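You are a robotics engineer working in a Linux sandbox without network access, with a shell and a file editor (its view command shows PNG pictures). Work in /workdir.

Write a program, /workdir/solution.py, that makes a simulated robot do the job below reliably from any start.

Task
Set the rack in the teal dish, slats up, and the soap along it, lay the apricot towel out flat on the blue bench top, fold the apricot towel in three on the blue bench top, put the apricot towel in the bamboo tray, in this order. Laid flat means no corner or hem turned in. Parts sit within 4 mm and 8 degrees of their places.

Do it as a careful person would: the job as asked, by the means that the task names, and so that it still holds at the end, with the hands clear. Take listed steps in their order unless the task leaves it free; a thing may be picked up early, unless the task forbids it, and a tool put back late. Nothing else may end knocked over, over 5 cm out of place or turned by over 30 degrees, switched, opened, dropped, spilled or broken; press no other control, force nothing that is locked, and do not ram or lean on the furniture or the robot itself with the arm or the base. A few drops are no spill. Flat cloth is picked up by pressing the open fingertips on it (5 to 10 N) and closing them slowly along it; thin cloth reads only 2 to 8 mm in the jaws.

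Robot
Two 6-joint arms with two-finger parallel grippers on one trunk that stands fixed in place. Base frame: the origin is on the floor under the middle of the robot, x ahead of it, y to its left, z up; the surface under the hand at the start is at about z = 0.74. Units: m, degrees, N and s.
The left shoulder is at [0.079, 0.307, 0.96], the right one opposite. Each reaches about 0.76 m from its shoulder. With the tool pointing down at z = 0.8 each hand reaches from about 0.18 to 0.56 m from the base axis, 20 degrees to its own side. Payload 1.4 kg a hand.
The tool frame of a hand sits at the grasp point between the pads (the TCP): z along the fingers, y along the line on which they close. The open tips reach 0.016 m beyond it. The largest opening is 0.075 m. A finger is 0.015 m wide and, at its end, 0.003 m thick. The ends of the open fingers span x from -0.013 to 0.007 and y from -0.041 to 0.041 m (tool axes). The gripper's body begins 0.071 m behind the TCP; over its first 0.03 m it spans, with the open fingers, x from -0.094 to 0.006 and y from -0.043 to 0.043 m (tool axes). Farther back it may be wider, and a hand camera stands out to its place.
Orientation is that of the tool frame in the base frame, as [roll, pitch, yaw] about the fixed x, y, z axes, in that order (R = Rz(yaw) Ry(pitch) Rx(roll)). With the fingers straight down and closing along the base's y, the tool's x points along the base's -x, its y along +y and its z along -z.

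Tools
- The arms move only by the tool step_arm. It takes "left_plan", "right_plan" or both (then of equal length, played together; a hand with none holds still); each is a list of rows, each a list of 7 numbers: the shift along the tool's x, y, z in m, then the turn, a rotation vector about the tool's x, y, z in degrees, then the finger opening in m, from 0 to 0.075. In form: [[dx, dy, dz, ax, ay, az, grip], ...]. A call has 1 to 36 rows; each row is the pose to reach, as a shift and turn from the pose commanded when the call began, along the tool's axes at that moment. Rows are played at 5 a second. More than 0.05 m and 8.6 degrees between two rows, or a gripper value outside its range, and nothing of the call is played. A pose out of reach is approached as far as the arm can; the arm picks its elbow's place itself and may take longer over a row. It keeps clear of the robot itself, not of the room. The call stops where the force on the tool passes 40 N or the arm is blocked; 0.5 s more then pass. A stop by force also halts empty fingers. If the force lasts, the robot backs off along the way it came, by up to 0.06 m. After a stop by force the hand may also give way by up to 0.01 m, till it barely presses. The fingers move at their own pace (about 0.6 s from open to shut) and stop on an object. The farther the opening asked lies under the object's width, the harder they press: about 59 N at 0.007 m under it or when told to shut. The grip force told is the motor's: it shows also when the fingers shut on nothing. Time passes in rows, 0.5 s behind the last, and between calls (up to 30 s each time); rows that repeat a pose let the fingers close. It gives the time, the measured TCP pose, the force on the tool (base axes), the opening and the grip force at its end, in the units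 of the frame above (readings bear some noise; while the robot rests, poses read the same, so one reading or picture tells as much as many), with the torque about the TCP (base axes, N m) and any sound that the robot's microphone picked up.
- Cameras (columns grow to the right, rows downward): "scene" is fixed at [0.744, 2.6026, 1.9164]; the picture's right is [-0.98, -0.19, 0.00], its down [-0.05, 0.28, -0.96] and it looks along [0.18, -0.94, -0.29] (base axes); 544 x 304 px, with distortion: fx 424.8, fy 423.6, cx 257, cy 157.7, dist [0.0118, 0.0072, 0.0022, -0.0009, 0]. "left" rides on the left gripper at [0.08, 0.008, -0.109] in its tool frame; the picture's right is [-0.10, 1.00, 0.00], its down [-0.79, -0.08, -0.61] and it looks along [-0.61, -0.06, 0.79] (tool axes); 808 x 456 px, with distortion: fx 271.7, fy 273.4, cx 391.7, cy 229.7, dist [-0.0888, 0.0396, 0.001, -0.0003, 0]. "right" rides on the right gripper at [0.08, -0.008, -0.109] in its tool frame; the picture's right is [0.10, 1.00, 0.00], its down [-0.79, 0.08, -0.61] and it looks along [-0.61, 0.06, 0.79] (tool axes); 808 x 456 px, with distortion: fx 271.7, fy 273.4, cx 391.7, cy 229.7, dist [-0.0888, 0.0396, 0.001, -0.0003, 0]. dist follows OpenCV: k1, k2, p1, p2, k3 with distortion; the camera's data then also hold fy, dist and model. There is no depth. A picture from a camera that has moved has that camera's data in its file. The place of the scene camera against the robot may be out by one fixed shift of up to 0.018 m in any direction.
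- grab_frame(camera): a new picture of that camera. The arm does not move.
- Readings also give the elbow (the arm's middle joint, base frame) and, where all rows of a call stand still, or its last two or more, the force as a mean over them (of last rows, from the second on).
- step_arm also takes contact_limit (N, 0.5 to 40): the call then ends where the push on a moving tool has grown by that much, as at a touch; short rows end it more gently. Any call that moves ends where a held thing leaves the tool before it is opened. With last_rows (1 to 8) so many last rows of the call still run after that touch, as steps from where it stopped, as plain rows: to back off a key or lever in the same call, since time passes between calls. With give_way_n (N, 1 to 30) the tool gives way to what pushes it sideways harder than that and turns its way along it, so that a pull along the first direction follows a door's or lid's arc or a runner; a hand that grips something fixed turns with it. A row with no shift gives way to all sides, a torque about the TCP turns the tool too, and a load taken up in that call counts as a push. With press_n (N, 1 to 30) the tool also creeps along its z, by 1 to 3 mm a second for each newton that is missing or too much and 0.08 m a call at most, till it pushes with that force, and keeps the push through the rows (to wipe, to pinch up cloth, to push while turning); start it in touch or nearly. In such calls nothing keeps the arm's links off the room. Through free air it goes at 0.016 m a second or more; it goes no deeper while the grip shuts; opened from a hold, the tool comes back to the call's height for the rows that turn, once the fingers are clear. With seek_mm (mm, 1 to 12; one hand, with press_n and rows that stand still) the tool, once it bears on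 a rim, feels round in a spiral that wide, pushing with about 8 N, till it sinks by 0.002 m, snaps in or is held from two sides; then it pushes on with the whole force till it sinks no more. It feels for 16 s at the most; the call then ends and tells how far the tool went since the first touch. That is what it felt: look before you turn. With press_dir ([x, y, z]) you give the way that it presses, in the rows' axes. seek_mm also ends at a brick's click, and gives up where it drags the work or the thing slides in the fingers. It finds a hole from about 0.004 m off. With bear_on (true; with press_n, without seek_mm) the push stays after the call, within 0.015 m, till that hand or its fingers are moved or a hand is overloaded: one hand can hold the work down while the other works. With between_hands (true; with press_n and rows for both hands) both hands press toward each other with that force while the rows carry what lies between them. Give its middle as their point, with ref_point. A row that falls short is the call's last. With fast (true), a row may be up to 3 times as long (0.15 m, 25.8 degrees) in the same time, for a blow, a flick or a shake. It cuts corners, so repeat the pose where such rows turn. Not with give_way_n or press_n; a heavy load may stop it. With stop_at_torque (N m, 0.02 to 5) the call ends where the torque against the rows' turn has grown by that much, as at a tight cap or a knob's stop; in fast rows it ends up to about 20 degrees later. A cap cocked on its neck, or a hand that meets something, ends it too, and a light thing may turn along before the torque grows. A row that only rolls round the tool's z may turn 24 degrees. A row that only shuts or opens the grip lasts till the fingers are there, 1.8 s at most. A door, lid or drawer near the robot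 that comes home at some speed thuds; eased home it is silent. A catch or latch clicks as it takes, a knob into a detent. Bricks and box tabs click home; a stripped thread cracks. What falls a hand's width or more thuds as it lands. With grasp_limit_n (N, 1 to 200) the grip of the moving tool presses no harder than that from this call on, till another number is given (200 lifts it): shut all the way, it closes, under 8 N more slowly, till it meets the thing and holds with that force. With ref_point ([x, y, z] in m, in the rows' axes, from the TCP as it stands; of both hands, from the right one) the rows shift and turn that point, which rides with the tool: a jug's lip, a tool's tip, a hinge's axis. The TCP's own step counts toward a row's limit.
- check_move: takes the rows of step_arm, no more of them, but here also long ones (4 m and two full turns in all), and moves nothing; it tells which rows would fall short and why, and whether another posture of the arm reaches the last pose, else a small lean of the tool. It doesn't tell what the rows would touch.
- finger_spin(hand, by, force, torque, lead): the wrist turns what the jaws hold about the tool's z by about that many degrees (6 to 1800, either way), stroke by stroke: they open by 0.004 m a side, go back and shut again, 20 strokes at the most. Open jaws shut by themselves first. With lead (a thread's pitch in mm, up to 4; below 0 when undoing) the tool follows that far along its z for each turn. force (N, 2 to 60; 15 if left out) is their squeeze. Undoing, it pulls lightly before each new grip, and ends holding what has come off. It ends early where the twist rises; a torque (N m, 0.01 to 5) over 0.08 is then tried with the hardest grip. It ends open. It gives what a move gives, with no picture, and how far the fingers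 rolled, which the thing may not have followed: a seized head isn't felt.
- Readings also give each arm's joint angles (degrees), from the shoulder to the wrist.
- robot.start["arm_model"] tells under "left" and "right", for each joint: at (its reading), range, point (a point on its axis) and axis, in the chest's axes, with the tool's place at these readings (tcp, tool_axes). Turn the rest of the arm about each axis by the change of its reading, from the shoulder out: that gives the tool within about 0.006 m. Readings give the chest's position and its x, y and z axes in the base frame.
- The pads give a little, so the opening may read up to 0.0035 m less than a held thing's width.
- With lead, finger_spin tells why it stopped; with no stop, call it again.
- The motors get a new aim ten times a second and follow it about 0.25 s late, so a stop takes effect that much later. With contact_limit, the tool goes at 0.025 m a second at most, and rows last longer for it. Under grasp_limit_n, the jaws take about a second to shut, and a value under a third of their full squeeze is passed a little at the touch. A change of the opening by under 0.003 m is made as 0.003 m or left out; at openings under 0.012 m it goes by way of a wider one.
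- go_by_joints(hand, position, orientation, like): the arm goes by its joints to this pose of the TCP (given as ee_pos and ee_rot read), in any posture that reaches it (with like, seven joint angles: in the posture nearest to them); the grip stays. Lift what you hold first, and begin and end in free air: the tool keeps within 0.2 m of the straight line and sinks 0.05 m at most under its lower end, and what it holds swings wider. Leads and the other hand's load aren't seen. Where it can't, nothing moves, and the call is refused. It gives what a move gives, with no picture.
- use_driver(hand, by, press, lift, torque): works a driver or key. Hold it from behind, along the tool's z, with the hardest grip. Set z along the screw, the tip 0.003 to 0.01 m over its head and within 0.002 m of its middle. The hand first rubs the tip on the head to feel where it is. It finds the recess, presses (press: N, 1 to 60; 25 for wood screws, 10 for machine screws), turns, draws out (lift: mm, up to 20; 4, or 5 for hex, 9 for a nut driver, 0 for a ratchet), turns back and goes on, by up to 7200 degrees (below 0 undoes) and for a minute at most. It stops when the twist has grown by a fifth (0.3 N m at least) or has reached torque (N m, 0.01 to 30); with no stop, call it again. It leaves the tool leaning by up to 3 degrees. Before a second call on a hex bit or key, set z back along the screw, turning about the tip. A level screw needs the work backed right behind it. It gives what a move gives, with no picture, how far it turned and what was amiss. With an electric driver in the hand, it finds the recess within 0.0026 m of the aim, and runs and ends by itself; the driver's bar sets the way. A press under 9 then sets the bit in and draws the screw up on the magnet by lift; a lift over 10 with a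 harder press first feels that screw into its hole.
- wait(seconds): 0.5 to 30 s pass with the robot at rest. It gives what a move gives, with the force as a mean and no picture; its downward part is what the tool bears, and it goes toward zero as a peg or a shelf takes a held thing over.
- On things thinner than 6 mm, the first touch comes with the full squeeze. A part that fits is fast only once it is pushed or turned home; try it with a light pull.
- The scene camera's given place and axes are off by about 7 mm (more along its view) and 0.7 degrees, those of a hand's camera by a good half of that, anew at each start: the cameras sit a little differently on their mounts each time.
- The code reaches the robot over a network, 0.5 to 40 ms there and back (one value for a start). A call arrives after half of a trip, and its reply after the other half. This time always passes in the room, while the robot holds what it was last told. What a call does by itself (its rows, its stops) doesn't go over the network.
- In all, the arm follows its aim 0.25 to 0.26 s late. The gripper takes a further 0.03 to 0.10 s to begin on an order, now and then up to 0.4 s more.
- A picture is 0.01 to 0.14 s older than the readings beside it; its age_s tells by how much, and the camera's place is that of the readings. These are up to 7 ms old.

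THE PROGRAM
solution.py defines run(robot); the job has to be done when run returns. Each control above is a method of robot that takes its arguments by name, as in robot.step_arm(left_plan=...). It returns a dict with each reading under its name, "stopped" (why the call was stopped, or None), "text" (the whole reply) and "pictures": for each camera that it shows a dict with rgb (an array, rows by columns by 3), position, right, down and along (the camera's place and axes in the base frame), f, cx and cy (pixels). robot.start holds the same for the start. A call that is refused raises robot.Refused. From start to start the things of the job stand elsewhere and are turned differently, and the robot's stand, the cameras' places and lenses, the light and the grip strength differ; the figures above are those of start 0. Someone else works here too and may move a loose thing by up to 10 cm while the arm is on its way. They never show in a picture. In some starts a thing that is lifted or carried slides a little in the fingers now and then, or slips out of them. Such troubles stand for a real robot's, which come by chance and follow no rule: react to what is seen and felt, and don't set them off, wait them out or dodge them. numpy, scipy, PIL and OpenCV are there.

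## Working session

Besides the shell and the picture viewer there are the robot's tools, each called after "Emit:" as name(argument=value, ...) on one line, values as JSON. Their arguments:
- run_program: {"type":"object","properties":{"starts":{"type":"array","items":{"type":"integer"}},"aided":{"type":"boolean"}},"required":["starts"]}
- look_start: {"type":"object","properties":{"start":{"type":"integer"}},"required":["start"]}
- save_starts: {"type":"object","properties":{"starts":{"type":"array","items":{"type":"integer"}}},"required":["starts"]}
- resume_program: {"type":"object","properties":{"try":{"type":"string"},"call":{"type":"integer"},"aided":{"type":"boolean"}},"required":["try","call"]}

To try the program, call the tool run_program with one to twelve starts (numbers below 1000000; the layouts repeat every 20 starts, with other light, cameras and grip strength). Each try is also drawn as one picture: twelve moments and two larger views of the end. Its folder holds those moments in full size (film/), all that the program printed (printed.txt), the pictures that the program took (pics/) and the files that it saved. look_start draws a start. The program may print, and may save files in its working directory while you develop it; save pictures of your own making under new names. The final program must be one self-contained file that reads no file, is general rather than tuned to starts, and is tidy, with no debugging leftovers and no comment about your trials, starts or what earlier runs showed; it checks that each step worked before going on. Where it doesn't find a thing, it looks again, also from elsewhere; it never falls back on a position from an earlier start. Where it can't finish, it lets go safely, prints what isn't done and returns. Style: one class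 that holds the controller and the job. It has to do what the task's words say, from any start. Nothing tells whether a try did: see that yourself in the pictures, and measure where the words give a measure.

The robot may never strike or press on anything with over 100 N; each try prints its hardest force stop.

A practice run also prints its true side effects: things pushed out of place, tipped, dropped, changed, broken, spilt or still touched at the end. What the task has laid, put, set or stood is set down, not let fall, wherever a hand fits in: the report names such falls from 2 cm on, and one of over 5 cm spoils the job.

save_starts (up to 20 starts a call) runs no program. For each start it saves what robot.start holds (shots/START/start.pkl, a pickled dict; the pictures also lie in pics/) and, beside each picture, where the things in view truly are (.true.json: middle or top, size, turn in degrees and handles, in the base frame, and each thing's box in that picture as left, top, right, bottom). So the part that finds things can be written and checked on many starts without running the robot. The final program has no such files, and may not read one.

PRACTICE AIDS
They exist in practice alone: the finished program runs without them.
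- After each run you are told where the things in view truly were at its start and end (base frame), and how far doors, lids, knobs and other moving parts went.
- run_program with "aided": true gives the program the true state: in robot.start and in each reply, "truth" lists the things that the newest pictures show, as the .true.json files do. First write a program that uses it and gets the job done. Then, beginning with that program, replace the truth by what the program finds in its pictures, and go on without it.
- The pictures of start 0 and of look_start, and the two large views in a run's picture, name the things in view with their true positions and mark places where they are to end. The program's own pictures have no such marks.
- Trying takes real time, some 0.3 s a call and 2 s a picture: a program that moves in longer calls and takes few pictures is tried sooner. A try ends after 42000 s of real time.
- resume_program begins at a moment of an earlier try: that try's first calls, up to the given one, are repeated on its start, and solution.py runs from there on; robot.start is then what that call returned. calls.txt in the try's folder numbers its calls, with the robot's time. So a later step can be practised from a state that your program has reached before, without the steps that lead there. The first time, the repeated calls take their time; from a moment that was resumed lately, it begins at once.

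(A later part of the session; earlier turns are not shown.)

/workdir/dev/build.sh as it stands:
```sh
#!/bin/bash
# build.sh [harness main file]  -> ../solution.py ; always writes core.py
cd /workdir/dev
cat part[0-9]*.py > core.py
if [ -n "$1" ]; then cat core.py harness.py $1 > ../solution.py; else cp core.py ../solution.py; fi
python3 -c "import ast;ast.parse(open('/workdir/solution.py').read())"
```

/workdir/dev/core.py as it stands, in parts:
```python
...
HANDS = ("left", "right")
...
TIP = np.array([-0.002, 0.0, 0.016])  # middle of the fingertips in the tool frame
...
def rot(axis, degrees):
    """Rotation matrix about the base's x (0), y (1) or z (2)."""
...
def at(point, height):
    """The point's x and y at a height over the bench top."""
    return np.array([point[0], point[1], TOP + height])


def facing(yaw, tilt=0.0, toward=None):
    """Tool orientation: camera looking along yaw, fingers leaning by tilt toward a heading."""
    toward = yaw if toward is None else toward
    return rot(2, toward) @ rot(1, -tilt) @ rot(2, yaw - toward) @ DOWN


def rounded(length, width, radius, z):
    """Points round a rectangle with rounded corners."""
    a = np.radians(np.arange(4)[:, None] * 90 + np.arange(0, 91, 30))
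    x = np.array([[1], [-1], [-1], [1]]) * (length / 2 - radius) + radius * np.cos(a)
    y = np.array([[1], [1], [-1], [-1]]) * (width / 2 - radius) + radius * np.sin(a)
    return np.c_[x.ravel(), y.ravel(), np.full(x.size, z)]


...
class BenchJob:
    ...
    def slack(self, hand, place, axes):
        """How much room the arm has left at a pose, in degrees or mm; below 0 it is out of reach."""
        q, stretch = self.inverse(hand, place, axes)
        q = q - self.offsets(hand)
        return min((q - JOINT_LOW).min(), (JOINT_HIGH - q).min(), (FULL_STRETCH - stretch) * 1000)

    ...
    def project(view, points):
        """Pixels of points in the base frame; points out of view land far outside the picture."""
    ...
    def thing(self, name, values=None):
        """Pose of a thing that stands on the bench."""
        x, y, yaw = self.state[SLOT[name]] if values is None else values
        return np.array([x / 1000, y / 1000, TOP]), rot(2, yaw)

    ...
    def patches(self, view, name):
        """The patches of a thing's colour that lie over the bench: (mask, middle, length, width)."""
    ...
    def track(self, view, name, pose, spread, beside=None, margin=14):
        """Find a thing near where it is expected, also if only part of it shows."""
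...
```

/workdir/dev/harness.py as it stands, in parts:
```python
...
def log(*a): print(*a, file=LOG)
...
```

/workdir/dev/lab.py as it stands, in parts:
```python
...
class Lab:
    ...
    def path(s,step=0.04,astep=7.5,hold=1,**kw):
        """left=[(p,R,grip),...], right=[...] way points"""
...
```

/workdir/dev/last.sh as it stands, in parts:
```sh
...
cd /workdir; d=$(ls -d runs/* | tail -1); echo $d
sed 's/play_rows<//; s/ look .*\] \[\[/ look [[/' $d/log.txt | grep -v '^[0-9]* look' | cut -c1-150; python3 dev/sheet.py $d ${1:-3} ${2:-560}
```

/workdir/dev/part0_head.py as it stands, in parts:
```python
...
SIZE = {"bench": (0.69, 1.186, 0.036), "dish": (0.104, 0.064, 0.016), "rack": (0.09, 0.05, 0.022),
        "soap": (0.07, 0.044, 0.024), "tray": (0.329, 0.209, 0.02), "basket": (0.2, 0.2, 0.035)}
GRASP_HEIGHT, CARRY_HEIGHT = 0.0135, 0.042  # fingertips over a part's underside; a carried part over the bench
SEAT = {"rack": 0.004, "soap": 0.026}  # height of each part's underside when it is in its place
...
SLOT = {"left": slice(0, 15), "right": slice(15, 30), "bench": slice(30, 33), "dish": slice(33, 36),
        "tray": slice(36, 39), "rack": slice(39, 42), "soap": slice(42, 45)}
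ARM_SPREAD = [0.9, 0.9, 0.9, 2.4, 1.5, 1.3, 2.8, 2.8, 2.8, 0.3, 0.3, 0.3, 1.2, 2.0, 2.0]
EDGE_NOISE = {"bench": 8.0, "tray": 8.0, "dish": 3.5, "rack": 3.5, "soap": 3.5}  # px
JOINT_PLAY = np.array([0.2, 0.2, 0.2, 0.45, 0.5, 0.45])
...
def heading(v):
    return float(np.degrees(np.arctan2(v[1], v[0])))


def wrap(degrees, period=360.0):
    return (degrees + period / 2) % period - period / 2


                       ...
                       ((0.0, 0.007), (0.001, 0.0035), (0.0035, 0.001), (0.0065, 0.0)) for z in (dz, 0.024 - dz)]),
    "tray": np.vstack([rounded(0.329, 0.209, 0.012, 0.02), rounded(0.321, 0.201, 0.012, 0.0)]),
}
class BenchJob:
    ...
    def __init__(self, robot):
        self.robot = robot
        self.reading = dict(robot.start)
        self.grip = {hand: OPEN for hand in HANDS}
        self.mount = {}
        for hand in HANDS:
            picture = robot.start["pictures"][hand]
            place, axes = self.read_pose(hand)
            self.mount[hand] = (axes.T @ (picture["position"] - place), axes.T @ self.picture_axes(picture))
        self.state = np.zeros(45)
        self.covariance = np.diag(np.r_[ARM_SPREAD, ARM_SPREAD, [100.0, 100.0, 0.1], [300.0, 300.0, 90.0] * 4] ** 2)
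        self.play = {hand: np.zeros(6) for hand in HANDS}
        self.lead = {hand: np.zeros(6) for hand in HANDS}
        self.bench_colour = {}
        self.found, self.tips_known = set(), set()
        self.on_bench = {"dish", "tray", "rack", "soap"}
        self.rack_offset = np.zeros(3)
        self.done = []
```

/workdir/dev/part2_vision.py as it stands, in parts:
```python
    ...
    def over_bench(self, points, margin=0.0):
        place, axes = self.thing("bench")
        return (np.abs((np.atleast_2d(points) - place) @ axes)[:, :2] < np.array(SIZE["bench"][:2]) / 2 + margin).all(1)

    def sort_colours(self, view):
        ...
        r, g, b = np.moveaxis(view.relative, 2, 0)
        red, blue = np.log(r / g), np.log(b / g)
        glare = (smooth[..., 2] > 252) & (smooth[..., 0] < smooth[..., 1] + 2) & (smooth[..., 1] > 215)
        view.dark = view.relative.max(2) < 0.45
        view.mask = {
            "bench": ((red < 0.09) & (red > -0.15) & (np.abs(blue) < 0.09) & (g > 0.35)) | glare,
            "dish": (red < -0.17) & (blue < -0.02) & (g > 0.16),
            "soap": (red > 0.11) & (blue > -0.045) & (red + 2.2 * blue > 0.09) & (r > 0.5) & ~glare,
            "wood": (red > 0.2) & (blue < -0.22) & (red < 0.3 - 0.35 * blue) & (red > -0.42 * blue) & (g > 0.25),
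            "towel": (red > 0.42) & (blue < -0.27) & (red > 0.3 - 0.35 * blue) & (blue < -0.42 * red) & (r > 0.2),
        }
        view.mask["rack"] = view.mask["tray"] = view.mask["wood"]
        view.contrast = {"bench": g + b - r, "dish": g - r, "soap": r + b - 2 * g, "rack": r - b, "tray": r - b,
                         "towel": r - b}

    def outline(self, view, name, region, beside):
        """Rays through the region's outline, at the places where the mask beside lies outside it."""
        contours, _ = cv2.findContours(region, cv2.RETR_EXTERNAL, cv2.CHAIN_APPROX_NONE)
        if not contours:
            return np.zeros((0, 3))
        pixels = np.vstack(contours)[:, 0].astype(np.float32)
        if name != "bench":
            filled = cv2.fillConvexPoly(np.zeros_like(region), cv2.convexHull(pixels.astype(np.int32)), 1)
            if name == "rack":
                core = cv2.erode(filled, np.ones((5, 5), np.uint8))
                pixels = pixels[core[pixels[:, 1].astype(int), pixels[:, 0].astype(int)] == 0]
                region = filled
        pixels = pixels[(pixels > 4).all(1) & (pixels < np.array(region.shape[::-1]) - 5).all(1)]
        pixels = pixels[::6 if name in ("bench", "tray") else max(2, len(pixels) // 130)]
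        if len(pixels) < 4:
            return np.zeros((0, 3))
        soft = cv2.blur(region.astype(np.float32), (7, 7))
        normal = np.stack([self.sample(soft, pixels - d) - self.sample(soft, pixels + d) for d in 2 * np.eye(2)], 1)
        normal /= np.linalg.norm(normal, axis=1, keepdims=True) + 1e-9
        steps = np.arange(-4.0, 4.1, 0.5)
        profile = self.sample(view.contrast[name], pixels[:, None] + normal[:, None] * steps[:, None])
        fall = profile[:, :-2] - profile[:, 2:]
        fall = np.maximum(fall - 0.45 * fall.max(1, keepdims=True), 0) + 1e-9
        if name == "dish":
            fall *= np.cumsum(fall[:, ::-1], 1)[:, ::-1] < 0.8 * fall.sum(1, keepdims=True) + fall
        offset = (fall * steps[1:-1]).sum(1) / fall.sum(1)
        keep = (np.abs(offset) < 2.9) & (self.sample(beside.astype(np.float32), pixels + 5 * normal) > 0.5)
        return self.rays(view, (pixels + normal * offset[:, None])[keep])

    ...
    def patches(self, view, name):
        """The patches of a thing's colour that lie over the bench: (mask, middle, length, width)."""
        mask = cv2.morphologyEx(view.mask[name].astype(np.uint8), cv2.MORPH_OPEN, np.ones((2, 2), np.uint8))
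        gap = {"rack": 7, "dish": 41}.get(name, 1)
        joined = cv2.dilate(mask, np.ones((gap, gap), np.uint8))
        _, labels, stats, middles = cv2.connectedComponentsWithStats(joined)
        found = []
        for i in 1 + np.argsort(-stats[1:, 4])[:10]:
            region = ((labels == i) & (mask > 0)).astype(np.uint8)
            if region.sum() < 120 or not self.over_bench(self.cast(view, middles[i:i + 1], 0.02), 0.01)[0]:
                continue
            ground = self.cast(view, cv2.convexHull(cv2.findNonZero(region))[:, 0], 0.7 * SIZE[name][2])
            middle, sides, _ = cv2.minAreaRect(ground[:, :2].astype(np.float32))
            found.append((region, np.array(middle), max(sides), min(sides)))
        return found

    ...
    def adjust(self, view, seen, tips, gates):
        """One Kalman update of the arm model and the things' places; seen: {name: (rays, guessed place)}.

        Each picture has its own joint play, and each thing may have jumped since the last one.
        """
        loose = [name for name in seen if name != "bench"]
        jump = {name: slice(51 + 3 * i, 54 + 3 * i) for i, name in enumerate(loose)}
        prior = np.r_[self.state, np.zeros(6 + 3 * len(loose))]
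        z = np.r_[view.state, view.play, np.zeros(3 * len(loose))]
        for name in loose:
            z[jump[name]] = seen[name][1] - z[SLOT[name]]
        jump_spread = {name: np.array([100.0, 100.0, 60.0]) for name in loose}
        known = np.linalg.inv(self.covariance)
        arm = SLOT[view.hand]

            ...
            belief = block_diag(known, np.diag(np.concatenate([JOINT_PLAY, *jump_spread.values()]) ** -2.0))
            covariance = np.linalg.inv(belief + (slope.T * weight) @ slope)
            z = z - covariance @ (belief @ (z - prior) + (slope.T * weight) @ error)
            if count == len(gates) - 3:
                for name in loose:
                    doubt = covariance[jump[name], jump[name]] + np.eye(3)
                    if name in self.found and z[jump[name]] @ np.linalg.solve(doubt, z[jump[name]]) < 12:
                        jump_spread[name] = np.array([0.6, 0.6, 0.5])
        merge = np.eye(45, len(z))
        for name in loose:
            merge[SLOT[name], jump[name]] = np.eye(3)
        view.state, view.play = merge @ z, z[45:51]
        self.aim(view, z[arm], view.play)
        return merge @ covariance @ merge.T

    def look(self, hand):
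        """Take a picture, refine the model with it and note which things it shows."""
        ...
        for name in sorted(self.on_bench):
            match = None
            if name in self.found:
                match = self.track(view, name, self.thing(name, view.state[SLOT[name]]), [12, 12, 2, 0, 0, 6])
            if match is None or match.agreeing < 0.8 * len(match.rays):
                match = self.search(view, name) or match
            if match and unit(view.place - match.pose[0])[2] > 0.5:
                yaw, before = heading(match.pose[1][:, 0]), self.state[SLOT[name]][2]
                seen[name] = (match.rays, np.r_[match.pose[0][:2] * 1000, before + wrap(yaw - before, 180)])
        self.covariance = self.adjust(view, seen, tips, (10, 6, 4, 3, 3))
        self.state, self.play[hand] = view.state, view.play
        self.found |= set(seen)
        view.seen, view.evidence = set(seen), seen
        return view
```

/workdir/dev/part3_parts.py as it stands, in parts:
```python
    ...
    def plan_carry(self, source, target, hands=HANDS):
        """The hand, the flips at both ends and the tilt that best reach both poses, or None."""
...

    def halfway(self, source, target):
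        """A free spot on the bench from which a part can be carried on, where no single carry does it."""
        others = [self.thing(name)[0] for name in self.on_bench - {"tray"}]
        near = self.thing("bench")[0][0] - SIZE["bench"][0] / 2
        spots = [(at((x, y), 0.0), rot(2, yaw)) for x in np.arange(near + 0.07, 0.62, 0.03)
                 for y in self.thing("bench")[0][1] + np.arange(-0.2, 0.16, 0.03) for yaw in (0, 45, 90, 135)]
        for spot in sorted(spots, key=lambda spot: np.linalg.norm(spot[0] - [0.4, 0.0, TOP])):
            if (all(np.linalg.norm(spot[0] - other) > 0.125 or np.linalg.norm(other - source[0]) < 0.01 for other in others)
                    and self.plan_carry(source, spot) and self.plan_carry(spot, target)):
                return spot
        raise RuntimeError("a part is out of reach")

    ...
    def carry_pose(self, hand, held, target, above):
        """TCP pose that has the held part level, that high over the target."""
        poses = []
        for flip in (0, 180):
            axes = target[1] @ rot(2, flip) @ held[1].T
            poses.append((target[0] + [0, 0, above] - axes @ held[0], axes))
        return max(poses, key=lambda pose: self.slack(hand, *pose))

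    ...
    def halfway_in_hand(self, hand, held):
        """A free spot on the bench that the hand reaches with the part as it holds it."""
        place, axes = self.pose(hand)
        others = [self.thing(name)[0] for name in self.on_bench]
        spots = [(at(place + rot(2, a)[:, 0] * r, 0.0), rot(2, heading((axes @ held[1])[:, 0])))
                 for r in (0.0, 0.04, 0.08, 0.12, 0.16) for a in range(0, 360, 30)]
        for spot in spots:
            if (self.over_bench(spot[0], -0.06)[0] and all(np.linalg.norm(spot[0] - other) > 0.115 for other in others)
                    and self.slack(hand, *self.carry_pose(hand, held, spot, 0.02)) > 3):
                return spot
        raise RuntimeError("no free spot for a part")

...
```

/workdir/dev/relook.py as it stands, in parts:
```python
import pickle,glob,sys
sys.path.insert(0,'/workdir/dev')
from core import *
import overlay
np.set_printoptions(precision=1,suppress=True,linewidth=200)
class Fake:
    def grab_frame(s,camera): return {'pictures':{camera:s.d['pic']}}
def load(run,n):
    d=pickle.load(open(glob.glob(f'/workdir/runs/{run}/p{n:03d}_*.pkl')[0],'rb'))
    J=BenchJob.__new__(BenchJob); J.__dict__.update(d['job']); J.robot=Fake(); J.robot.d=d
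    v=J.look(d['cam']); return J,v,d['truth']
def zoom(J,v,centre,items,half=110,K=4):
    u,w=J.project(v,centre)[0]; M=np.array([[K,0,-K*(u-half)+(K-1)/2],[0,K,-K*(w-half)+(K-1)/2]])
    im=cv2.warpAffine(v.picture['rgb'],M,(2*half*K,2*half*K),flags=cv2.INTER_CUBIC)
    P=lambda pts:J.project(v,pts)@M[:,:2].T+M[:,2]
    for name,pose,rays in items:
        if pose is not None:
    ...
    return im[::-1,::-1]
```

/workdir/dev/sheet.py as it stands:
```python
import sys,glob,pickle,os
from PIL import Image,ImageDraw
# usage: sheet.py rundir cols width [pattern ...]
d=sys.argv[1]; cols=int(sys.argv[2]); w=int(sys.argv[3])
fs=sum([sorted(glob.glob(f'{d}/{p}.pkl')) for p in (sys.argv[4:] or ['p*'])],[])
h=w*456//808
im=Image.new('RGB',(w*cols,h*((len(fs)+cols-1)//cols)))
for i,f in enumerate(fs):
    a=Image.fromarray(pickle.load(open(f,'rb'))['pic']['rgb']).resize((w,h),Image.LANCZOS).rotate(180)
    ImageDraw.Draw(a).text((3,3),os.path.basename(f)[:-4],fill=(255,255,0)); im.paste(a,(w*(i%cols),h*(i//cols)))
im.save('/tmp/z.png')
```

```bash
cd /workdir; cat > /tmp/tab.py <<'E'
import json,glob,numpy as np
for s in range(20):
    T={t['name']:t for f in glob.glob(f'shots/{s}/pics/*.true.json') for t in json.load(open(f))['things']}
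    d=T['teal soap dish'];b=T['towel basket'];t=T.get('bamboo tray') or T.get('guest tray');be=T['blue bench top']
    c=t.get('centre') or t['top']
    a=np.radians(d['yaw']); hx=abs(np.cos(a))*.052+abs(np.sin(a))*.032; hy=abs(np.sin(a))*.052+abs(np.cos(a))*.032
    print(s,'xn %.3f by %.3f'%(be['top'][0]-.345,be['top'][1]),'dish',d['centre'][:2],int(d['yaw']),'basket',b['centre'][:2],int(b['yaw']),'tray',c[:2],int(t['yaw']),'gap %.3f..%.3f = %.3f'%(d['centre'][1]+hy,c[1]-.105,c[1]-.105-d['centre'][1]-hy),'behind %.3f'%(d['centre'][0]+hx))
E
python3 /tmp/tab.py
```

```text
0 xn 0.283 by 0.070 dish [0.384, -0.089] 101 basket [0.419, -0.38] -92 tray [0.472, 0.482] -92 gap -0.032..0.377 = 0.409 behind 0.425
1 xn 0.233 by 0.170 dish [0.316, -0.018] 171 basket [0.468, -0.281] -85 tray [0.433, 0.551] -94 gap 0.022..0.446 = 0.424 behind 0.372
2 xn 0.183 by 0.070 dish [0.275, -0.086] -85 basket [0.33, -0.382] -83 tray [0.37, 0.478] -85 gap -0.031..0.373 = 0.404 behind 0.311
3 xn 0.233 by 0.120 dish [0.348, -0.039] 94 basket [0.432, -0.345] -98 tray [0.423, 0.463] -94 gap 0.015..0.358 = 0.343 behind 0.384
4 xn 0.233 by 0.020 dish [0.328, -0.144] 9 basket [0.365, -0.432] -92 tray [0.419, 0.403] -95 gap -0.104..0.298 = 0.402 behind 0.384
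5 xn 0.333 by 0.170 dish [0.446, 0.018] -78 basket [0.575, -0.253] -105 tray [0.528, 0.512] -97 gap 0.076..0.407 = 0.331 behind 0.488
6 xn 0.233 by 0.020 dish [0.337, -0.116] 12 basket [0.513, -0.343] -52 tray [0.435, 0.388] -89 gap -0.074..0.283 = 0.357 behind 0.395
7 xn 0.333 by 0.120 dish [0.423, -0.034] -88 basket [0.523, -0.33] -96 tray [0.542, 0.451] -90 gap 0.019..0.346 = 0.327 behind 0.457
8 xn 0.333 by 0.020 dish [0.404, -0.127] -80 basket [0.507, -0.445] -87 tray [0.53, 0.359] -86 gap -0.070..0.254 = 0.324 behind 0.445
9 xn 0.283 by 0.020 dish [0.348, -0.137] -114 basket [0.422, -0.434] -103 tray [0.474, 0.36] -98 gap -0.076..0.255 = 0.331 behind 0.398
10 xn 0.283 by 0.120 dish [0.379, -0.026] -168 basket [0.416, -0.331] -85 tray [0.465, 0.474] -88 gap 0.016..0.369 = 0.353 behind 0.437
11 xn 0.333 by 0.220 dish [0.431, 0.084] 41 basket [0.483, -0.25] -95 tray [0.532, 0.622] -89 gap 0.142..0.517 = 0.375 behind 0.491
12 xn 0.233 by 0.120 dish [0.344, -0.023] -26 basket [0.38, -0.333] -97 tray [0.426, 0.503] -85 gap 0.029..0.398 = 0.369 behind 0.405
13 xn 0.333 by 0.170 dish [0.446, 0.017] -115 basket [0.519, -0.284] -95 tray [0.511, 0.501] -89 gap 0.078..0.396 = 0.318 behind 0.497
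14 xn 0.183 by 0.070 dish [0.28, -0.088] 174 basket [0.417, -0.284] -84 tray [0.379, 0.476] -95 gap -0.051..0.371 = 0.422 behind 0.335
15 xn 0.333 by 0.020 dish [0.446, -0.112] -163 basket [0.481, -0.44] -90 tray [0.523, 0.386] -86 gap -0.066..0.281 = 0.347 behind 0.505
Traceback (most recent call last):
  File "/tmp/tab.py", line 4, in <module>
    d=T['teal soap dish'];b=T['towel basket'];t=T.get('bamboo tray') or T.get('guest tray');be=T['blue bench top']
                            ~^^^^^^^^^^^^^^^^
KeyError: 'towel basket'
```

```bash
cd /workdir; cat dev/m_g1.py; for r in 010_start11 010_start31 010_start51 010_start71; do echo $r; grep -v '^[0-9]* look' runs/$r/log.txt | sed 's/play_rows<//' | tail -n +4 | cut -c1-170; done; python3 dev/sheet.py runs/010_start51 3 600
```

```text
def grab(J,h,pt,along=None,op=0.036,z=0.0):
    o=J.pinch_pose(h,at(pt,z),along); log('  pinch pose',h,pt,o and (o[0],heading(o[2][:,1])-90,np.degrees(np.arccos(-o[2][2,2]))))
    _,p,R=o
    J.rise([h],0.09); J.follow({h:[(p+[0,0,.09],R,op),(p+[0,0,.05],R,op)]},hold=1); J.look(h)
    ok=J.pinch(h,p,R,op); J.look(h); J.say('pinched %s'%ok); return ok
def run(robot):
    J = begin(robot); V=START//20%4
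    J.survey(); J.done=['a','b','c']; J.park(['left'])
    K=J.corners(); mid=K.mean(0); i=[1,0,3,1][V]; u=unit((mid-K[i])*[1,1,0])
    grab(J,'right',K[i]+u*[.03,.03,.03,.045][V],heading(u),z=0.006)
    xs=max(J.thing('dish')[0][0]+.16,.52)
    t=J.tip('right')
    J.sweep({'right':[at(t,.12),at(((t[0]+.5)/2,t[1]),.36),at((.5,-.25),.53)]},.18); J.say('up')
    ys=min(.14,np.sqrt(.64**2-(xs-.06)**2)-.3)
    J.sweep({'right':[at((xs,ys),.52)]},.15); J.say('over')
    J.move('left',np.array([.36,.36,.97]),facing(-45,35),hold=1); J.look('left')
    J.sweep({'right':[at((xs,ys),.44),at((xs,ys-.2),.33),at((xs,ys-.42),.27)]},.1); J.say('laid')
    J.move('left',np.array([xs-.08,.18,.92]),facing(-25,20),hold=1); J.look('left')
    J.robot.save(); print(J.robot.n,J.towel_truth()['own_corners'],'real', round(time.time() - J.robot.t0))
010_start11
10 10.8 park 6 L[0.27  0.4   0.224] w0.0749 F[-1.4, -1.2, -1.3] 
  pinch pose right [ 0.399 -0.309  0.747] (np.float64(12.996827995948138), -46.50477472899948, np.float64(0.0))
11 12.9 grab 8 R[ 0.396 -0.31   0.054] w0.0360 F[0.1, 0.9, 0.3] 
13 14.2 move<settle 3 R[ 0.396 -0.31   0.037] w0.0360 F[-1.1, -0.7, 13.1] 
14 15.1 move<settle 2 R[ 0.396 -0.31   0.036] w0.0362 F[-2.2, -1.4, 22.7] 
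15 16.2 move<pinch 2 R[ 0.387 -0.31   0.035] w0.0360 F[-0.6, -0.3, -1.2] stopped in row 1 (right hand): the force on the tool changed
16 17.5 press<pinch<grab 4 R[ 0.388 -0.31   0.034] w0.0360 F[0.0, -0.2, 6.2] 
17 24.6 press<pinch<grab 7 R[ 0.396 -0.314  0.033] w0.0029 F[-1.1, -1.1, 8.6] 
  ## pinched True [[0.282, -0.191, 0.774], [0.409, -0.322, 0.747], [0.545, -0.197, 0.784], [0.417, -0.06, 0.747]] 0.32 0.798
19 27.0 sweep 22 R[ 0.408 -0.312  0.156] w0.0000 F[1.0, -0.2, 0.0] stopped in row 9 (right hand): the held thing left the tool;
  ## up [[0.259, -0.282, 0.778], [0.426, -0.32, 0.747], [0.491, -0.152, 0.784], [0.314, -0.086, 0.748]] 0.32 0.797
20 32.3 sweep 24 R[0.587 0.066 0.512] w0.0000 F[0.2, -0.3, 0.0] 
  ## over [[0.259, -0.282, 0.778], [0.426, -0.32, 0.747], [0.49, -0.152, 0.784], [0.314, -0.086, 0.748]] 0.32 0.797
21 34.7 move 9 L[0.365 0.354 0.214] w0.0749 F[-0.2, -0.7, -0.3] 
23 41.7 sweep 31 R[ 0.586 -0.359  0.272] w0.0000 F[3.6, 0.3, 1.3] 
  ## laid [[0.259, -0.282, 0.778], [0.426, -0.32, 0.747], [0.49, -0.152, 0.784], [0.314, -0.086, 0.748]] 0.32 0.797
24 43.6 move 7 L[0.513 0.177 0.164] w0.0749 F[-2.1, 2.2, 0.1] 
010_start31
10 11.4 park 6 L[0.272 0.4   0.225] w0.0750 F[3.4, -0.4, -0.3] 
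  pinch pose right [ 0.418 -0.173  0.769] (np.float64(7.322263175543981), 42.018176871886936, np.float64(0.0))
11 14.2 grab 11 R[ 0.416 -0.174  0.054] w0.0359 F[0.2, 0.1, -0.3] 
13 15.5 move<settle 3 R[ 0.415 -0.173  0.036] w0.0359 F[-0.8, -0.9, 11.1] 
14 16.4 move<settle 2 R[ 0.416 -0.174  0.035] w0.0359 F[-0.7, 0.1, 15.2] 
15 17.6 move<pinch 2 R[ 0.414 -0.174  0.037] w0.0359 F[-0.6, 0.4, 0.0] stopped in row 1 (right hand): the force on the tool changed
16 19.0 press<pinch<grab 4 R[ 0.418 -0.172  0.029] w0.0359 F[-3.0, -0.4, 1.9] 
17 26.9 press<pinch<grab 7 R[ 0.418 -0.172  0.012] w0.0006 F[0.6, 0.4, 7.7] 
  ## pinched False [[0.409, -0.156, 0.749], [0.382, -0.328, 0.747], [0.556, -0.352, 0.782], [0.58, -0.164, 0.747]] 0.3 0.796
19 28.8 sweep 21 R[ 0.417 -0.176  0.102] w0.0000 F[-1.7, -0.6, -1.3] stopped in row 6 (right hand): the held thing left the tool;
  ## up [[0.396, -0.155, 0.758], [0.382, -0.328, 0.747], [0.556, -0.352, 0.782], [0.58, -0.164, 0.747]] 0.31 0.796
20 34.0 sweep 23 R[0.595 0.054 0.512] w0.0000 F[-2.7, -1.1, -2.8] 
  ## over [[0.396, -0.155, 0.758], [0.382, -0.328, 0.747], [0.556, -0.352, 0.782], [0.58, -0.164, 0.747]] 0.31 0.796
21 36.3 move 9 L[0.367 0.353 0.211] w0.0750 F[-2.9, -2.8, -0.4] 
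23 43.3 sweep 31 R[ 0.592 -0.367  0.28 ] w0.0000 F[-0.2, 0.8, 0.0] 
  ## laid [[0.396, -0.155, 0.758], [0.382, -0.328, 0.747], [0.556, -0.352, 0.782], [0.58, -0.164, 0.747]] 0.31 0.796
24 45.3 move 7 L[0.519 0.176 0.162] w0.0750 F[-1.1, 0.3, 0.2] 
010_start51
10 11.3 park 6 L[0.27  0.399 0.223] w0.0750 F[0.1, -0.5, -1.8] 
  pinch pose right [ 0.553 -0.183  0.747] (np.float64(18.58835893210687), -46.64784088889318, np.float64(3.0000000000000444))
11 13.4 grab 8 R[ 0.556 -0.184  0.064] w0.0360 F[0.3, 0.6, 0.0] 
13 14.9 move<settle 4 R[ 0.554 -0.183  0.025] w0.0360 F[-7.0, -1.0, 2.4] 
14 15.6 move<settle 1 R[ 0.555 -0.184  0.021] w0.0360 F[-6.6, -1.2, 2.9] 
15 16.7 move<pinch 1 R[ 0.555 -0.183  0.022] w0.0360 F[1.9, 0.9, 1.7] stopped in row 1 (right hand): the force on the tool changed
16 18.0 press<pinch<grab 4 R[ 0.556 -0.182  0.018] w0.0360 F[0.1, -0.2, 4.8] 
17 20.3 press<pinch<grab 7 R[ 0.557 -0.183  0.017] w0.0080 F[2.6, 1.1, 6.3] 
  ## pinched True [[0.397, -0.148, 0.769], [0.382, -0.328, 0.747], [0.556, -0.352, 0.781], [0.575, -0.162, 0.747]] 0.31 0.793
19 25.4 sweep 22 R[ 0.505 -0.246  0.503] w0.0070 F[-3.5, -0.9, -6.6] 
  ## up [[0.44, -0.18, 0.903], [0.526, -0.212, 0.81], [0.518, -0.312, 1.052], [0.519, -0.212, 1.202]] 0.13 1.255
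20 29.0 sweep 15 R[0.592 0.062 0.517] w0.0070 F[-1.5, -0.9, -2.6] 
  ## over [[0.52, 0.127, 0.91], [0.639, 0.099, 0.82], [0.583, 0.01, 1.061], [0.617, 0.102, 1.217]] 0.12 1.264
21 31.3 move 9 L[0.367 0.353 0.216] w0.0750 F[0.6, -0.6, 0.7] 
23 38.3 sweep 31 R[ 0.595 -0.357  0.284] w0.0070 F[2.6, 0.1, 0.3] 
  ## laid [[0.458, -0.213, 0.747], [0.681, -0.146, 0.743], [0.63, -0.371, 0.812], [0.594, -0.325, 0.973]] 0.34 1.03
24 40.2 move 7 L[0.512 0.175 0.165] w0.0750 F[-3.8, 1.5, -0.4] 
010_start71
10 11.5 park 6 L[0.27  0.398 0.221] w0.0749 F[0.8, -0.3, -0.9] 
  pinch pose right [ 0.416 -0.301  0.747] (np.float64(12.688124919452633), -52.689727644400236, np.float64(0.0))
11 13.6 grab 8 R[ 0.416 -0.303  0.054] w0.0360 F[0.6, 0.4, 1.1] 
13 14.9 move<settle 3 R[ 0.415 -0.301  0.019] w0.0360 F[-1.9, 0.3, 1.3] 
14 16.5 move<pinch 1 R[ 0.418 -0.301  0.011] w0.0360 F[0.7, -0.5, 1.6] stopped in row 1 (right hand): the force on the tool changed
15 17.8 press<pinch<grab 4 R[ 0.419 -0.301  0.01 ] w0.0360 F[0.0, -0.7, 5.3] 
16 24.8 press<pinch<grab 7 R[ 0.421 -0.3    0.009] w0.0029 F[-2.2, -0.6, 8.8] 
  ## pinched True [[0.397, -0.148, 0.768], [0.385, -0.318, 0.748], [0.556, -0.352, 0.78], [0.58, -0.164, 0.747]] 0.31 0.796
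18 26.2 sweep 22 R[ 0.417 -0.299  0.036] w0.0004 F[-0.3, -0.7, -1.5] stopped in row 4 (right hand): the held thing left the tool;
  ## up [[0.397, -0.148, 0.768], [0.382, -0.325, 0.747], [0.556, -0.352, 0.78], [0.58, -0.164, 0.747]] 0.31 0.796
19 32.5 sweep 28 R[0.589 0.059 0.518] w0.0004 F[-2.1, -2.4, -3.1] 
  ## over [[0.397, -0.148, 0.768], [0.382, -0.325, 0.747], [0.556, -0.352, 0.78], [0.58, -0.164, 0.747]] 0.31 0.796
20 34.9 move 9 L[0.364 0.351 0.213] w0.0749 F[-0.5, 0.1, -0.4] 
22 41.9 sweep 31 R[ 0.59  -0.364  0.273] w0.0004 F[1.7, -0.7, 2.0] 
  ## laid [[0.397, -0.148, 0.768], [0.382, -0.325, 0.747], [0.556, -0.352, 0.78], [0.58, -0.164, 0.747]] 0.31 0.796
23 43.8 move 7 L[0.519 0.176 0.164] w0.0749 F[-3.4, 1.1, -0.3] 
```

View /tmp/z.png

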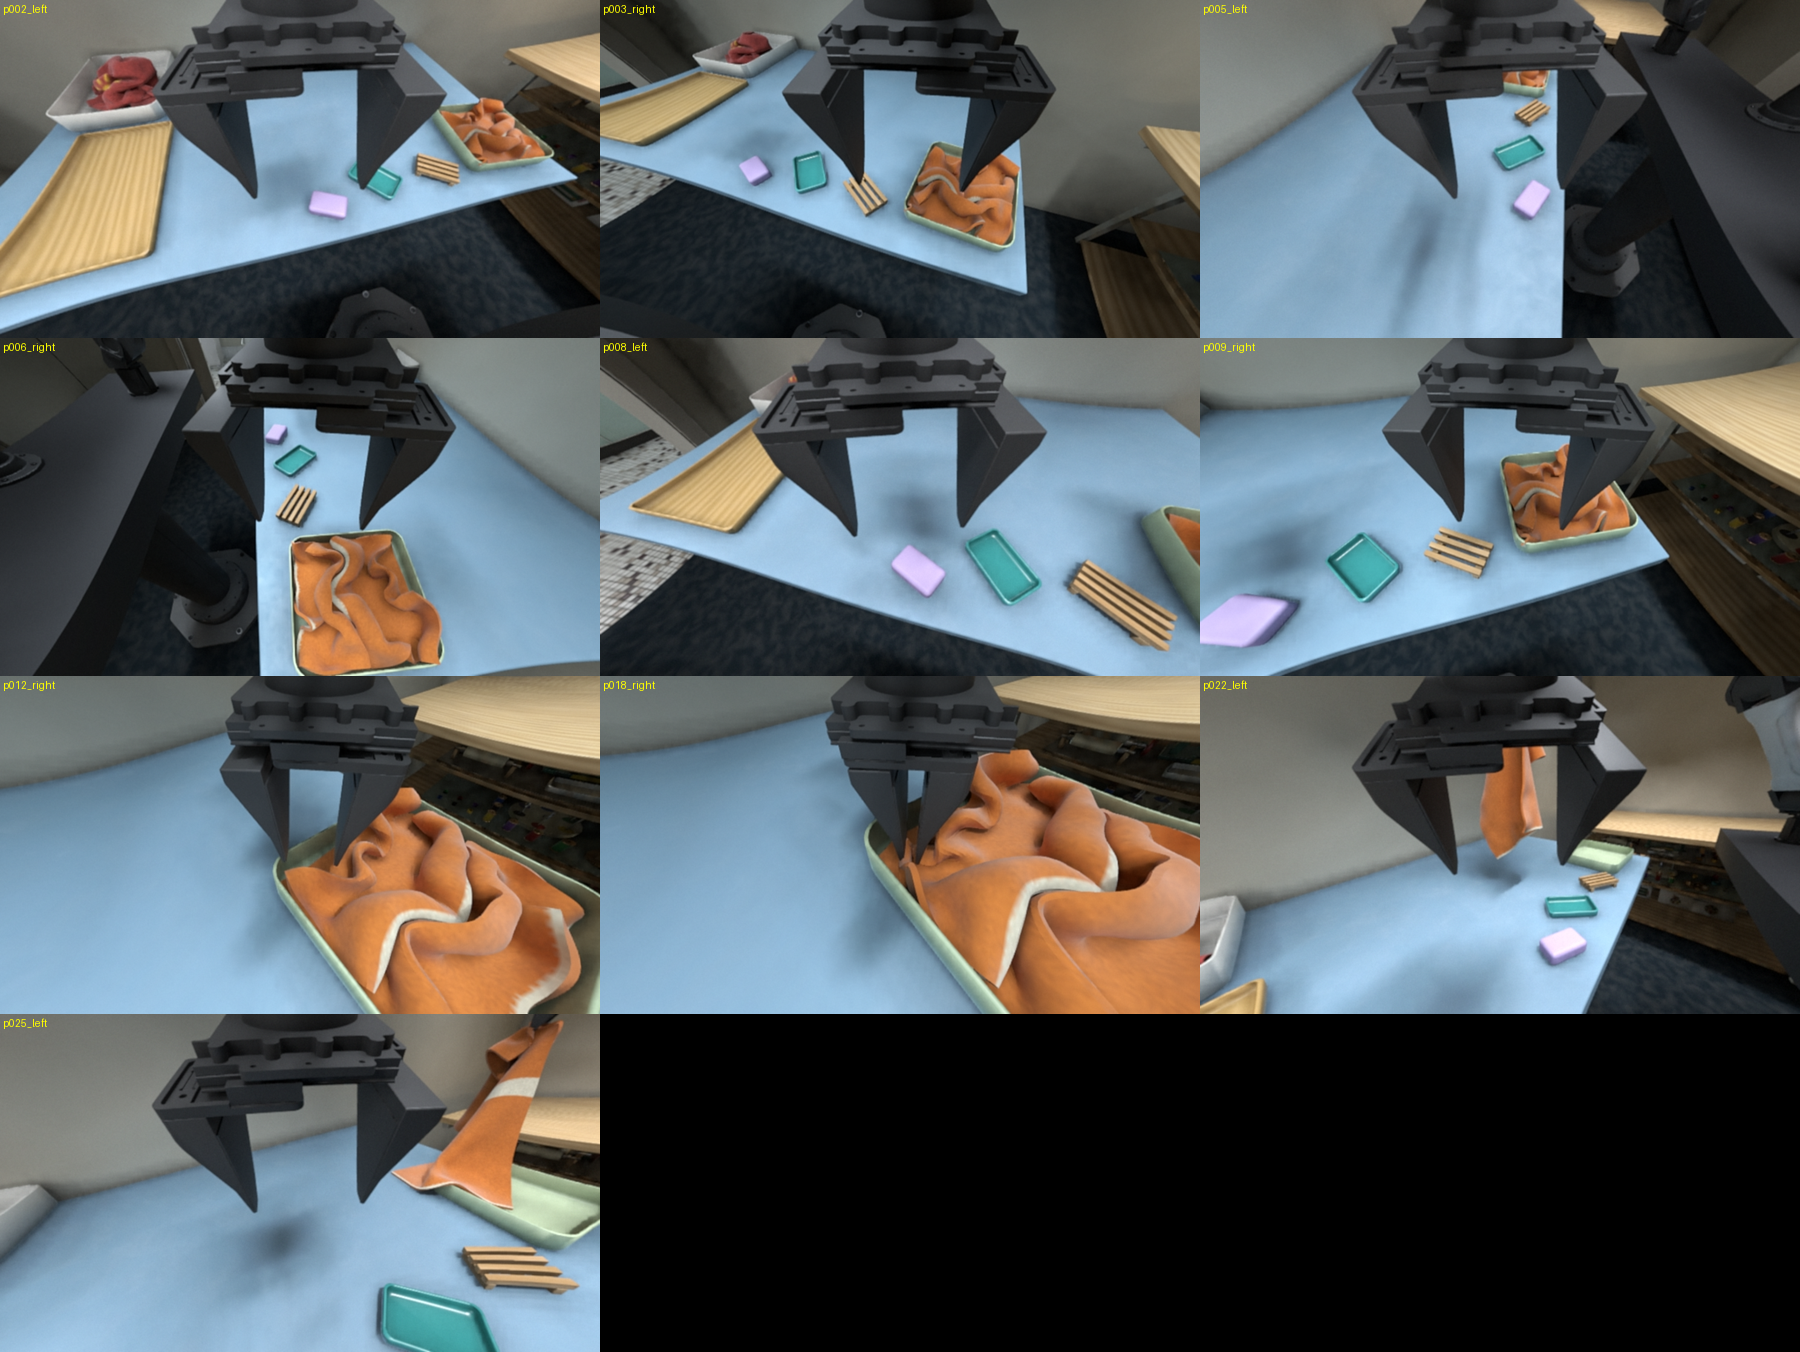

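```bash
cd /workdir/dev; ./build.sh; cat > /tmp/r.py <<'E'
import sys; sys.path.insert(0,'/workdir/dev')
from relook import *
J,v,T=load('010_start51',6)
J.state[:30]=0; J.play={h:np.zeros(6) for h in HANDS}
for tilt in (30,50,60,72,90,100,110):
    s=''
    for h in (.05,.1,.2,.3,.4,.5,.55,.6,.65):
        rs=[r for r in np.arange(.15,.85,.01) if J.slack('left',at((.06+r,.3),h)-facing(0,tilt)@TIP,facing(0,tilt))>4]
        s+=' %.2f:%s'%(h,'%.2f-%.2f'%(min(rs),max(rs)) if rs else '-')
    print(tilt,s)
# basket colours
for run,n in (('010_start51',6),('010_start51',3),('009_start0',3),('009_start0',6),('009_start2',6),('009_start8',6),('009_start11',3),('010_start71',6),('010_start31',6)):
    J,v,T=load(run,n); b=T['towel basket']; sh=np.r_[J.thing('dish')[0][:2]-T['teal soap dish']['centre'][:2],0]
    P=at(np.array(b['centre'])+sh,0)+rounded(.2,.2,.02,.02)@rot(2,b['yaw']).T
    px=J.project(v,P); m=np.zeros(v.dark.shape,np.uint8); cv2.polylines(m,[px.astype(np.int32)],True,1,14)
    r,g,bl=np.moveaxis(v.relative,2,0); red,blue=np.log(r/g),np.log(bl/g)
    k=(m>0)&~v.mask['bench']&~v.mask['towel']&~v.dark&(blue<-.12)&(red<.25)
    print(run,n,k.sum(),np.percentile(red[k],[5,50,95]).round(2).tolist(),np.percentile(blue[k],[5,50,95]).round(2).tolist(),np.percentile(g[k],[5,50,95]).round(2).tolist(), 'wood',v.mask['wood'][k].mean().round(2))
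    k=v.mask['towel']&~v.dark; print('   towel',np.percentile(red[k],[5,50,95]).round(2).tolist(),np.percentile(blue[k],[5,50,95]).round(2).tolist())
E
python3 /tmp/r.py
```

```text
30  0.05:0.19-0.61 0.10:0.15-0.60 0.20:0.15-0.56 0.30:0.15-0.50 0.40:- 0.50:- 0.55:- 0.60:- 0.65:-
50  0.05:0.29-0.69 0.10:0.26-0.69 0.20:0.15-0.66 0.30:0.15-0.61 0.40:0.15-0.52 0.50:0.31-0.33 0.55:- 0.60:- 0.65:-
60  0.05:0.33-0.72 0.10:0.32-0.72 0.20:0.19-0.70 0.30:0.15-0.66 0.40:0.15-0.59 0.50:0.16-0.46 0.55:0.28-0.33 0.60:- 0.65:-
72  0.05:0.43-0.75 0.10:0.36-0.75 0.20:0.28-0.74 0.30:0.18-0.71 0.40:0.17-0.66 0.50:0.17-0.56 0.55:0.17-0.48 0.60:0.22-0.34 0.65:-
90  0.05:0.61-0.76 0.10:0.58-0.77 0.20:0.42-0.78 0.30:0.25-0.76 0.40:0.19-0.73 0.50:0.19-0.66 0.55:0.19-0.62 0.60:0.19-0.55 0.65:0.19-0.46
100  0.05:0.67-0.75 0.10:0.66-0.77 0.20:0.59-0.78 0.30:0.35-0.78 0.40:0.23-0.75 0.50:0.19-0.70 0.55:0.19-0.66 0.60:0.19-0.62 0.65:0.19-0.55
110  0.05:0.70-0.73 0.10:0.70-0.75 0.20:0.67-0.77 0.30:0.58-0.78 0.40:0.25-0.76 0.50:0.19-0.72 0.55:0.19-0.69 0.60:0.19-0.65 0.65:0.19-0.61
010_start51 6 3560 [0.08, 0.14, 0.22] [-0.36, -0.28, -0.14] [0.48, 0.84, 1.33] wood 0.08
   towel [0.55, 0.69, 0.75] [-0.74, -0.67, -0.41]
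010_start51 3 2634 [0.02, 0.11, 0.22] [-0.34, -0.26, -0.14] [0.6, 0.83, 1.15] wood 0.07
   towel [0.53, 0.7, 0.77] [-0.74, -0.61, -0.37]
009_start0 3 4824 [0.04, 0.11, 0.18] [-0.35, -0.3, -0.16] [0.43, 0.59, 0.89] wood 0.04
   towel [0.53, 0.69, 0.76] [-0.78, -0.66, -0.39]
009_start0 6 1925 [0.06, 0.12, 0.18] [-0.39, -0.29, -0.15] [0.42, 0.79, 1.08] wood 0.03
   towel [0.56, 0.7, 0.78] [-0.82, -0.69, -0.42]
009_start2 6 1806 [0.06, 0.11, 0.2] [-0.37, -0.26, -0.14] [0.48, 0.87, 1.1] wood 0.04
   towel [0.57, 0.7, 0.79] [-0.83, -0.65, -0.42]
009_start8 6 817 [0.03, 0.1, 0.15] [-0.35, -0.28, -0.15] [0.5, 0.87, 1.19] wood 0.02
   towel [0.53, 0.64, 0.7] [-0.68, -0.58, -0.46]
009_start11 3 2609 [0.03, 0.14, 0.23] [-0.35, -0.22, -0.15] [0.58, 0.8, 1.2] wood 0.09
   towel [0.5, 0.64, 0.75] [-0.78, -0.63, -0.39]
010_start71 6 3341 [0.08, 0.14, 0.22] [-0.37, -0.28, -0.14] [0.47, 0.82, 1.35] wood 0.07
   towel [0.53, 0.67, 0.75] [-0.77, -0.69, -0.42]
010_start31 6 3525 [0.07, 0.12, 0.2] [-0.37, -0.28, -0.14] [0.44, 0.78, 1.22] wood 0.05
   towel [0.55, 0.71, 0.77] [-0.79, -0.7, -0.42]
```

```bash
cd /workdir/dev; python3 - <<'E'
import re
h=open('part0_head.py').read()
h=h.replace('''"tray": slice(36, 39), "rack": slice(39, 42), "soap": slice(42, 45)}''','''"tray": slice(36, 39), "rack": slice(39, 42), "soap": slice(42, 45), "basket": slice(45, 48)}
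SLOTS = 48''')
h=h.replace('''"bench": 8.0, "tray": 8.0,''','''"bench": 8.0, "tray": 8.0, "basket": 12.0,''')
h=h.replace('''    "tray": np.vstack([rounded(0.329''','''    "basket": np.vstack([rounded(0.2, 0.2, 0.016, z) for z in (0.0, 0.035)]),
    "tray": np.vstack([rounded(0.329''')
h=h.replace('np.zeros(45)','np.zeros(SLOTS)').replace('[300.0, 300.0, 90.0] * 4','[300.0, 300.0, 90.0] * 5')
h=h.replace('{"dish", "tray", "rack", "soap"}','{"dish", "tray", "basket", "rack", "soap"}')
h=h.replace('''GRASP_HEIGHT, CARRY''','''TOWEL = (0.40, 0.28)
GRASP_HEIGHT, CARRY''')
open('part0_head.py','w').write(h)
v=open('part2_vision.py').read()
v=v.replace('''        jump = {name: slice(51 + 3 * i, 54 + 3 * i) for i, name in enumerate(loose)}''','''        play = slice(SLOTS, SLOTS + 6)
        jump = {name: slice(play.stop + 3 * i, play.stop + 3 * i + 3) for i, name in enumerate(loose)}''')
v=v.replace('45:51','play').replace('np.eye(45, len(z))','np.eye(SLOTS, len(z))')
v=v.replace('''            "wood": (red''','''            "basket": (red > 0.0) & (red < 0.19) & (blue < -0.17) & (blue < -0.06 - red) & (g > 0.3),
            "wood": (red''')
v=v.replace('''"towel": r - b}''','''"basket": g - b, "towel": r - b}''')
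v=v.replace('''6 if name in ("bench", "tray") else''','''6 if name in ("bench", "tray", "basket") else''')
v=v.replace('''{"rack": 7, "dish": 41}''','''{"rack": 7, "dish": 41, "basket": 41}''')
v=v.replace('''wrap(yaw - before, 180)])''','''wrap(yaw - before, 90 if name == "basket" else 180)])''')
open('part2_vision.py','w').write(v)
p=open('part3_parts.py').read()
p=p.replace('''        others = [self.thing(name)[0] for name in self.on_bench - {"tray"}]
''','')
p=p.replace('''            if (all(np.linalg.norm(spot[0] - other) > 0.125 or np.linalg.norm(other - source[0]) < 0.01 for other in others)
                    and self.plan_carry(source, spot) and self.plan_carry(spot, target)):''','''            if self.room_for_part(spot[0], source[0]) and self.plan_carry(source, spot) and self.plan_carry(spot, target):''')
p=p.replace('''        others = [self.thing(name)[0] for name in self.on_bench]
''','')
p=p.replace('''            if (self.over_bench(spot[0], -0.06)[0] and all(np.linalg.norm(spot[0] - other) > 0.115 for other in others)
                    and self.slack(hand, *self.carry_pose(hand, held, spot, 0.02)) > 3):''','''            if self.room_for_part(spot[0], place) and self.slack(hand, *self.carry_pose(hand, held, spot, 0.02)) > 3:''')
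p=p.replace('''    def halfway(self, source''','''    def distance(self, name, points):
        """How far points lie outside a thing, seen from above."""
        place, axes = self.thing(name)
        beyond = np.abs((points - place) @ axes)[..., :2] - np.array(SIZE[name][:2]) / 2
        return np.linalg.norm(np.maximum(beyond, 0), axis=-1) + np.minimum(beyond.max(-1), 0)

    def room_for_part(self, spot, source):
        """Whether a part that comes from source can be set down at a spot."""
        return self.distance("bench", spot) < -0.06 and all(
            self.distance(name, spot) > 0.07 or np.linalg.norm(self.thing(name)[0] - source) < 0.01 for name in self.on_bench)

    def halfway(self, source''')
open('part3_parts.py','w').write(p)
r=open('relook.py').read()
r=r.replace('''    v=J.look(d['cam'])''','''    if len(J.state)<SLOTS:
        J.state=np.r_[J.state,0,0,0]; J.covariance=block_diag(J.covariance,np.diag([300.,300,90])**2); J.on_bench.add('basket')
    v=J.look(d['cam'])''')
open('relook.py','w').write(r)
E
./build.sh; cat > /tmp/r.py <<'E'
import sys; sys.path.insert(0,'/workdir/dev')
from relook import *
for run in ('010_start51','009_start0','009_start2','009_start8','009_start11','008_start16'):
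  for n in (2,3,5,6,8,9):
    try: J,v,T=load(run,n)
    except Exception as e: print(run,n,e); continue
    b=T['towel basket']; sh=np.r_[J.thing('dish')[0][:2]-T['teal soap dish']['centre'][:2],0]
    if 'basket' in v.seen:
        p=J.thing('basket'); print(run,n,v.hand,((p[0]-sh-b['centre'])[:2]*1e3).round(),round(wrap(heading(p[1][:,0])-b['yaw'],90),1),len(v.evidence['basket'][0]))
E
time python3 /tmp/r.py
```

```text
010_start51 3 right [5. 2.] 0.5 45
010_start51 6 right [ 3. -1.] 1.1 61
010_start51 9 right [ 6. -3.] 0.7 60
009_start2 9 right [ 2. -5.] 0.3 64
009_start8 3 right [ 8. -8.] 0.5 65
009_start11 3 right [ 5. 19.] 0.5 38
009_start11 9 right [ 6. -2.] 0.9 58
008_start16 3 right [6. 0.] 0.1 39
008_start16 6 right [ 5. -2.] -0.2 51
real	0m6.617s
user	0m10.574s
sys	0m0.148s
```

```bash
cd /workdir/dev; cat > /tmp/r2.py <<'E'
import sys; sys.path.insert(0,'/workdir/dev')
from relook import *
ims=[]
for run,n in (('009_start0',3),('009_start0',6),('009_start0',9),('009_start2',3),('009_start2',6),('009_start8',6),('009_start8',9),('009_start11',3)):
    J,v,T=load(run,n); b=T['towel basket']; sh=np.r_[J.thing('dish')[0][:2]-T['teal soap dish']['centre'][:2],0]
    pose=(at(np.array(b['centre'])+sh,0),rot(2,b['yaw']))
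    print(run,n,[(p[1].round(2).tolist(),round(p[2],2),round(p[3],2)) for p in J.patches(v,'basket')])
    m=J.track(v,'basket',pose,[12,12,2,0,0,6]); print('   ',m and (m.agreeing,len(m.rays)))
    v.picture['rgb']=v.picture['rgb'].copy(); v.picture['rgb'][v.mask['basket']]=(0,255,0)
    ims.append(zoom(J,v,pose[0],[('basket',pose,m and m.rays)],half=130,K=1.5 and 2)[::1,::1])
cv2.imwrite('/tmp/z.png',cv2.resize(np.vstack([np.hstack(ims[:4]),np.hstack(ims[4:])])[...,::-1],None,fx=.75,fy=.75,interpolation=cv2.INTER_AREA))
E
python3 /tmp/r2.py
```

```text
009_start0 3 [([0.43, -0.45], 0.34, 0.21)]
    (89, 90)
009_start0 6 [([0.43, -0.3], 0.21, 0.06)]
    (43, 45)
009_start0 9 [([0.4, -0.44], 0.36, 0.17)]
    (41, 41)
009_start2 3 [([0.36, -0.31], 0.23, 0.1), ([0.35, -0.48], 0.12, 0.02)]
    (66, 66)
009_start2 6 [([0.33, -0.29], 0.21, 0.06)]
    (41, 44)
009_start8 6 [([0.58, -0.35], 0.08, 0.01)]
    None
009_start8 9 [([0.46, -0.47], 0.27, 0.12)]
    (22, 23)
009_start11 3 [([0.48, -0.23], 0.21, 0.2)]
    (30, 38)
```

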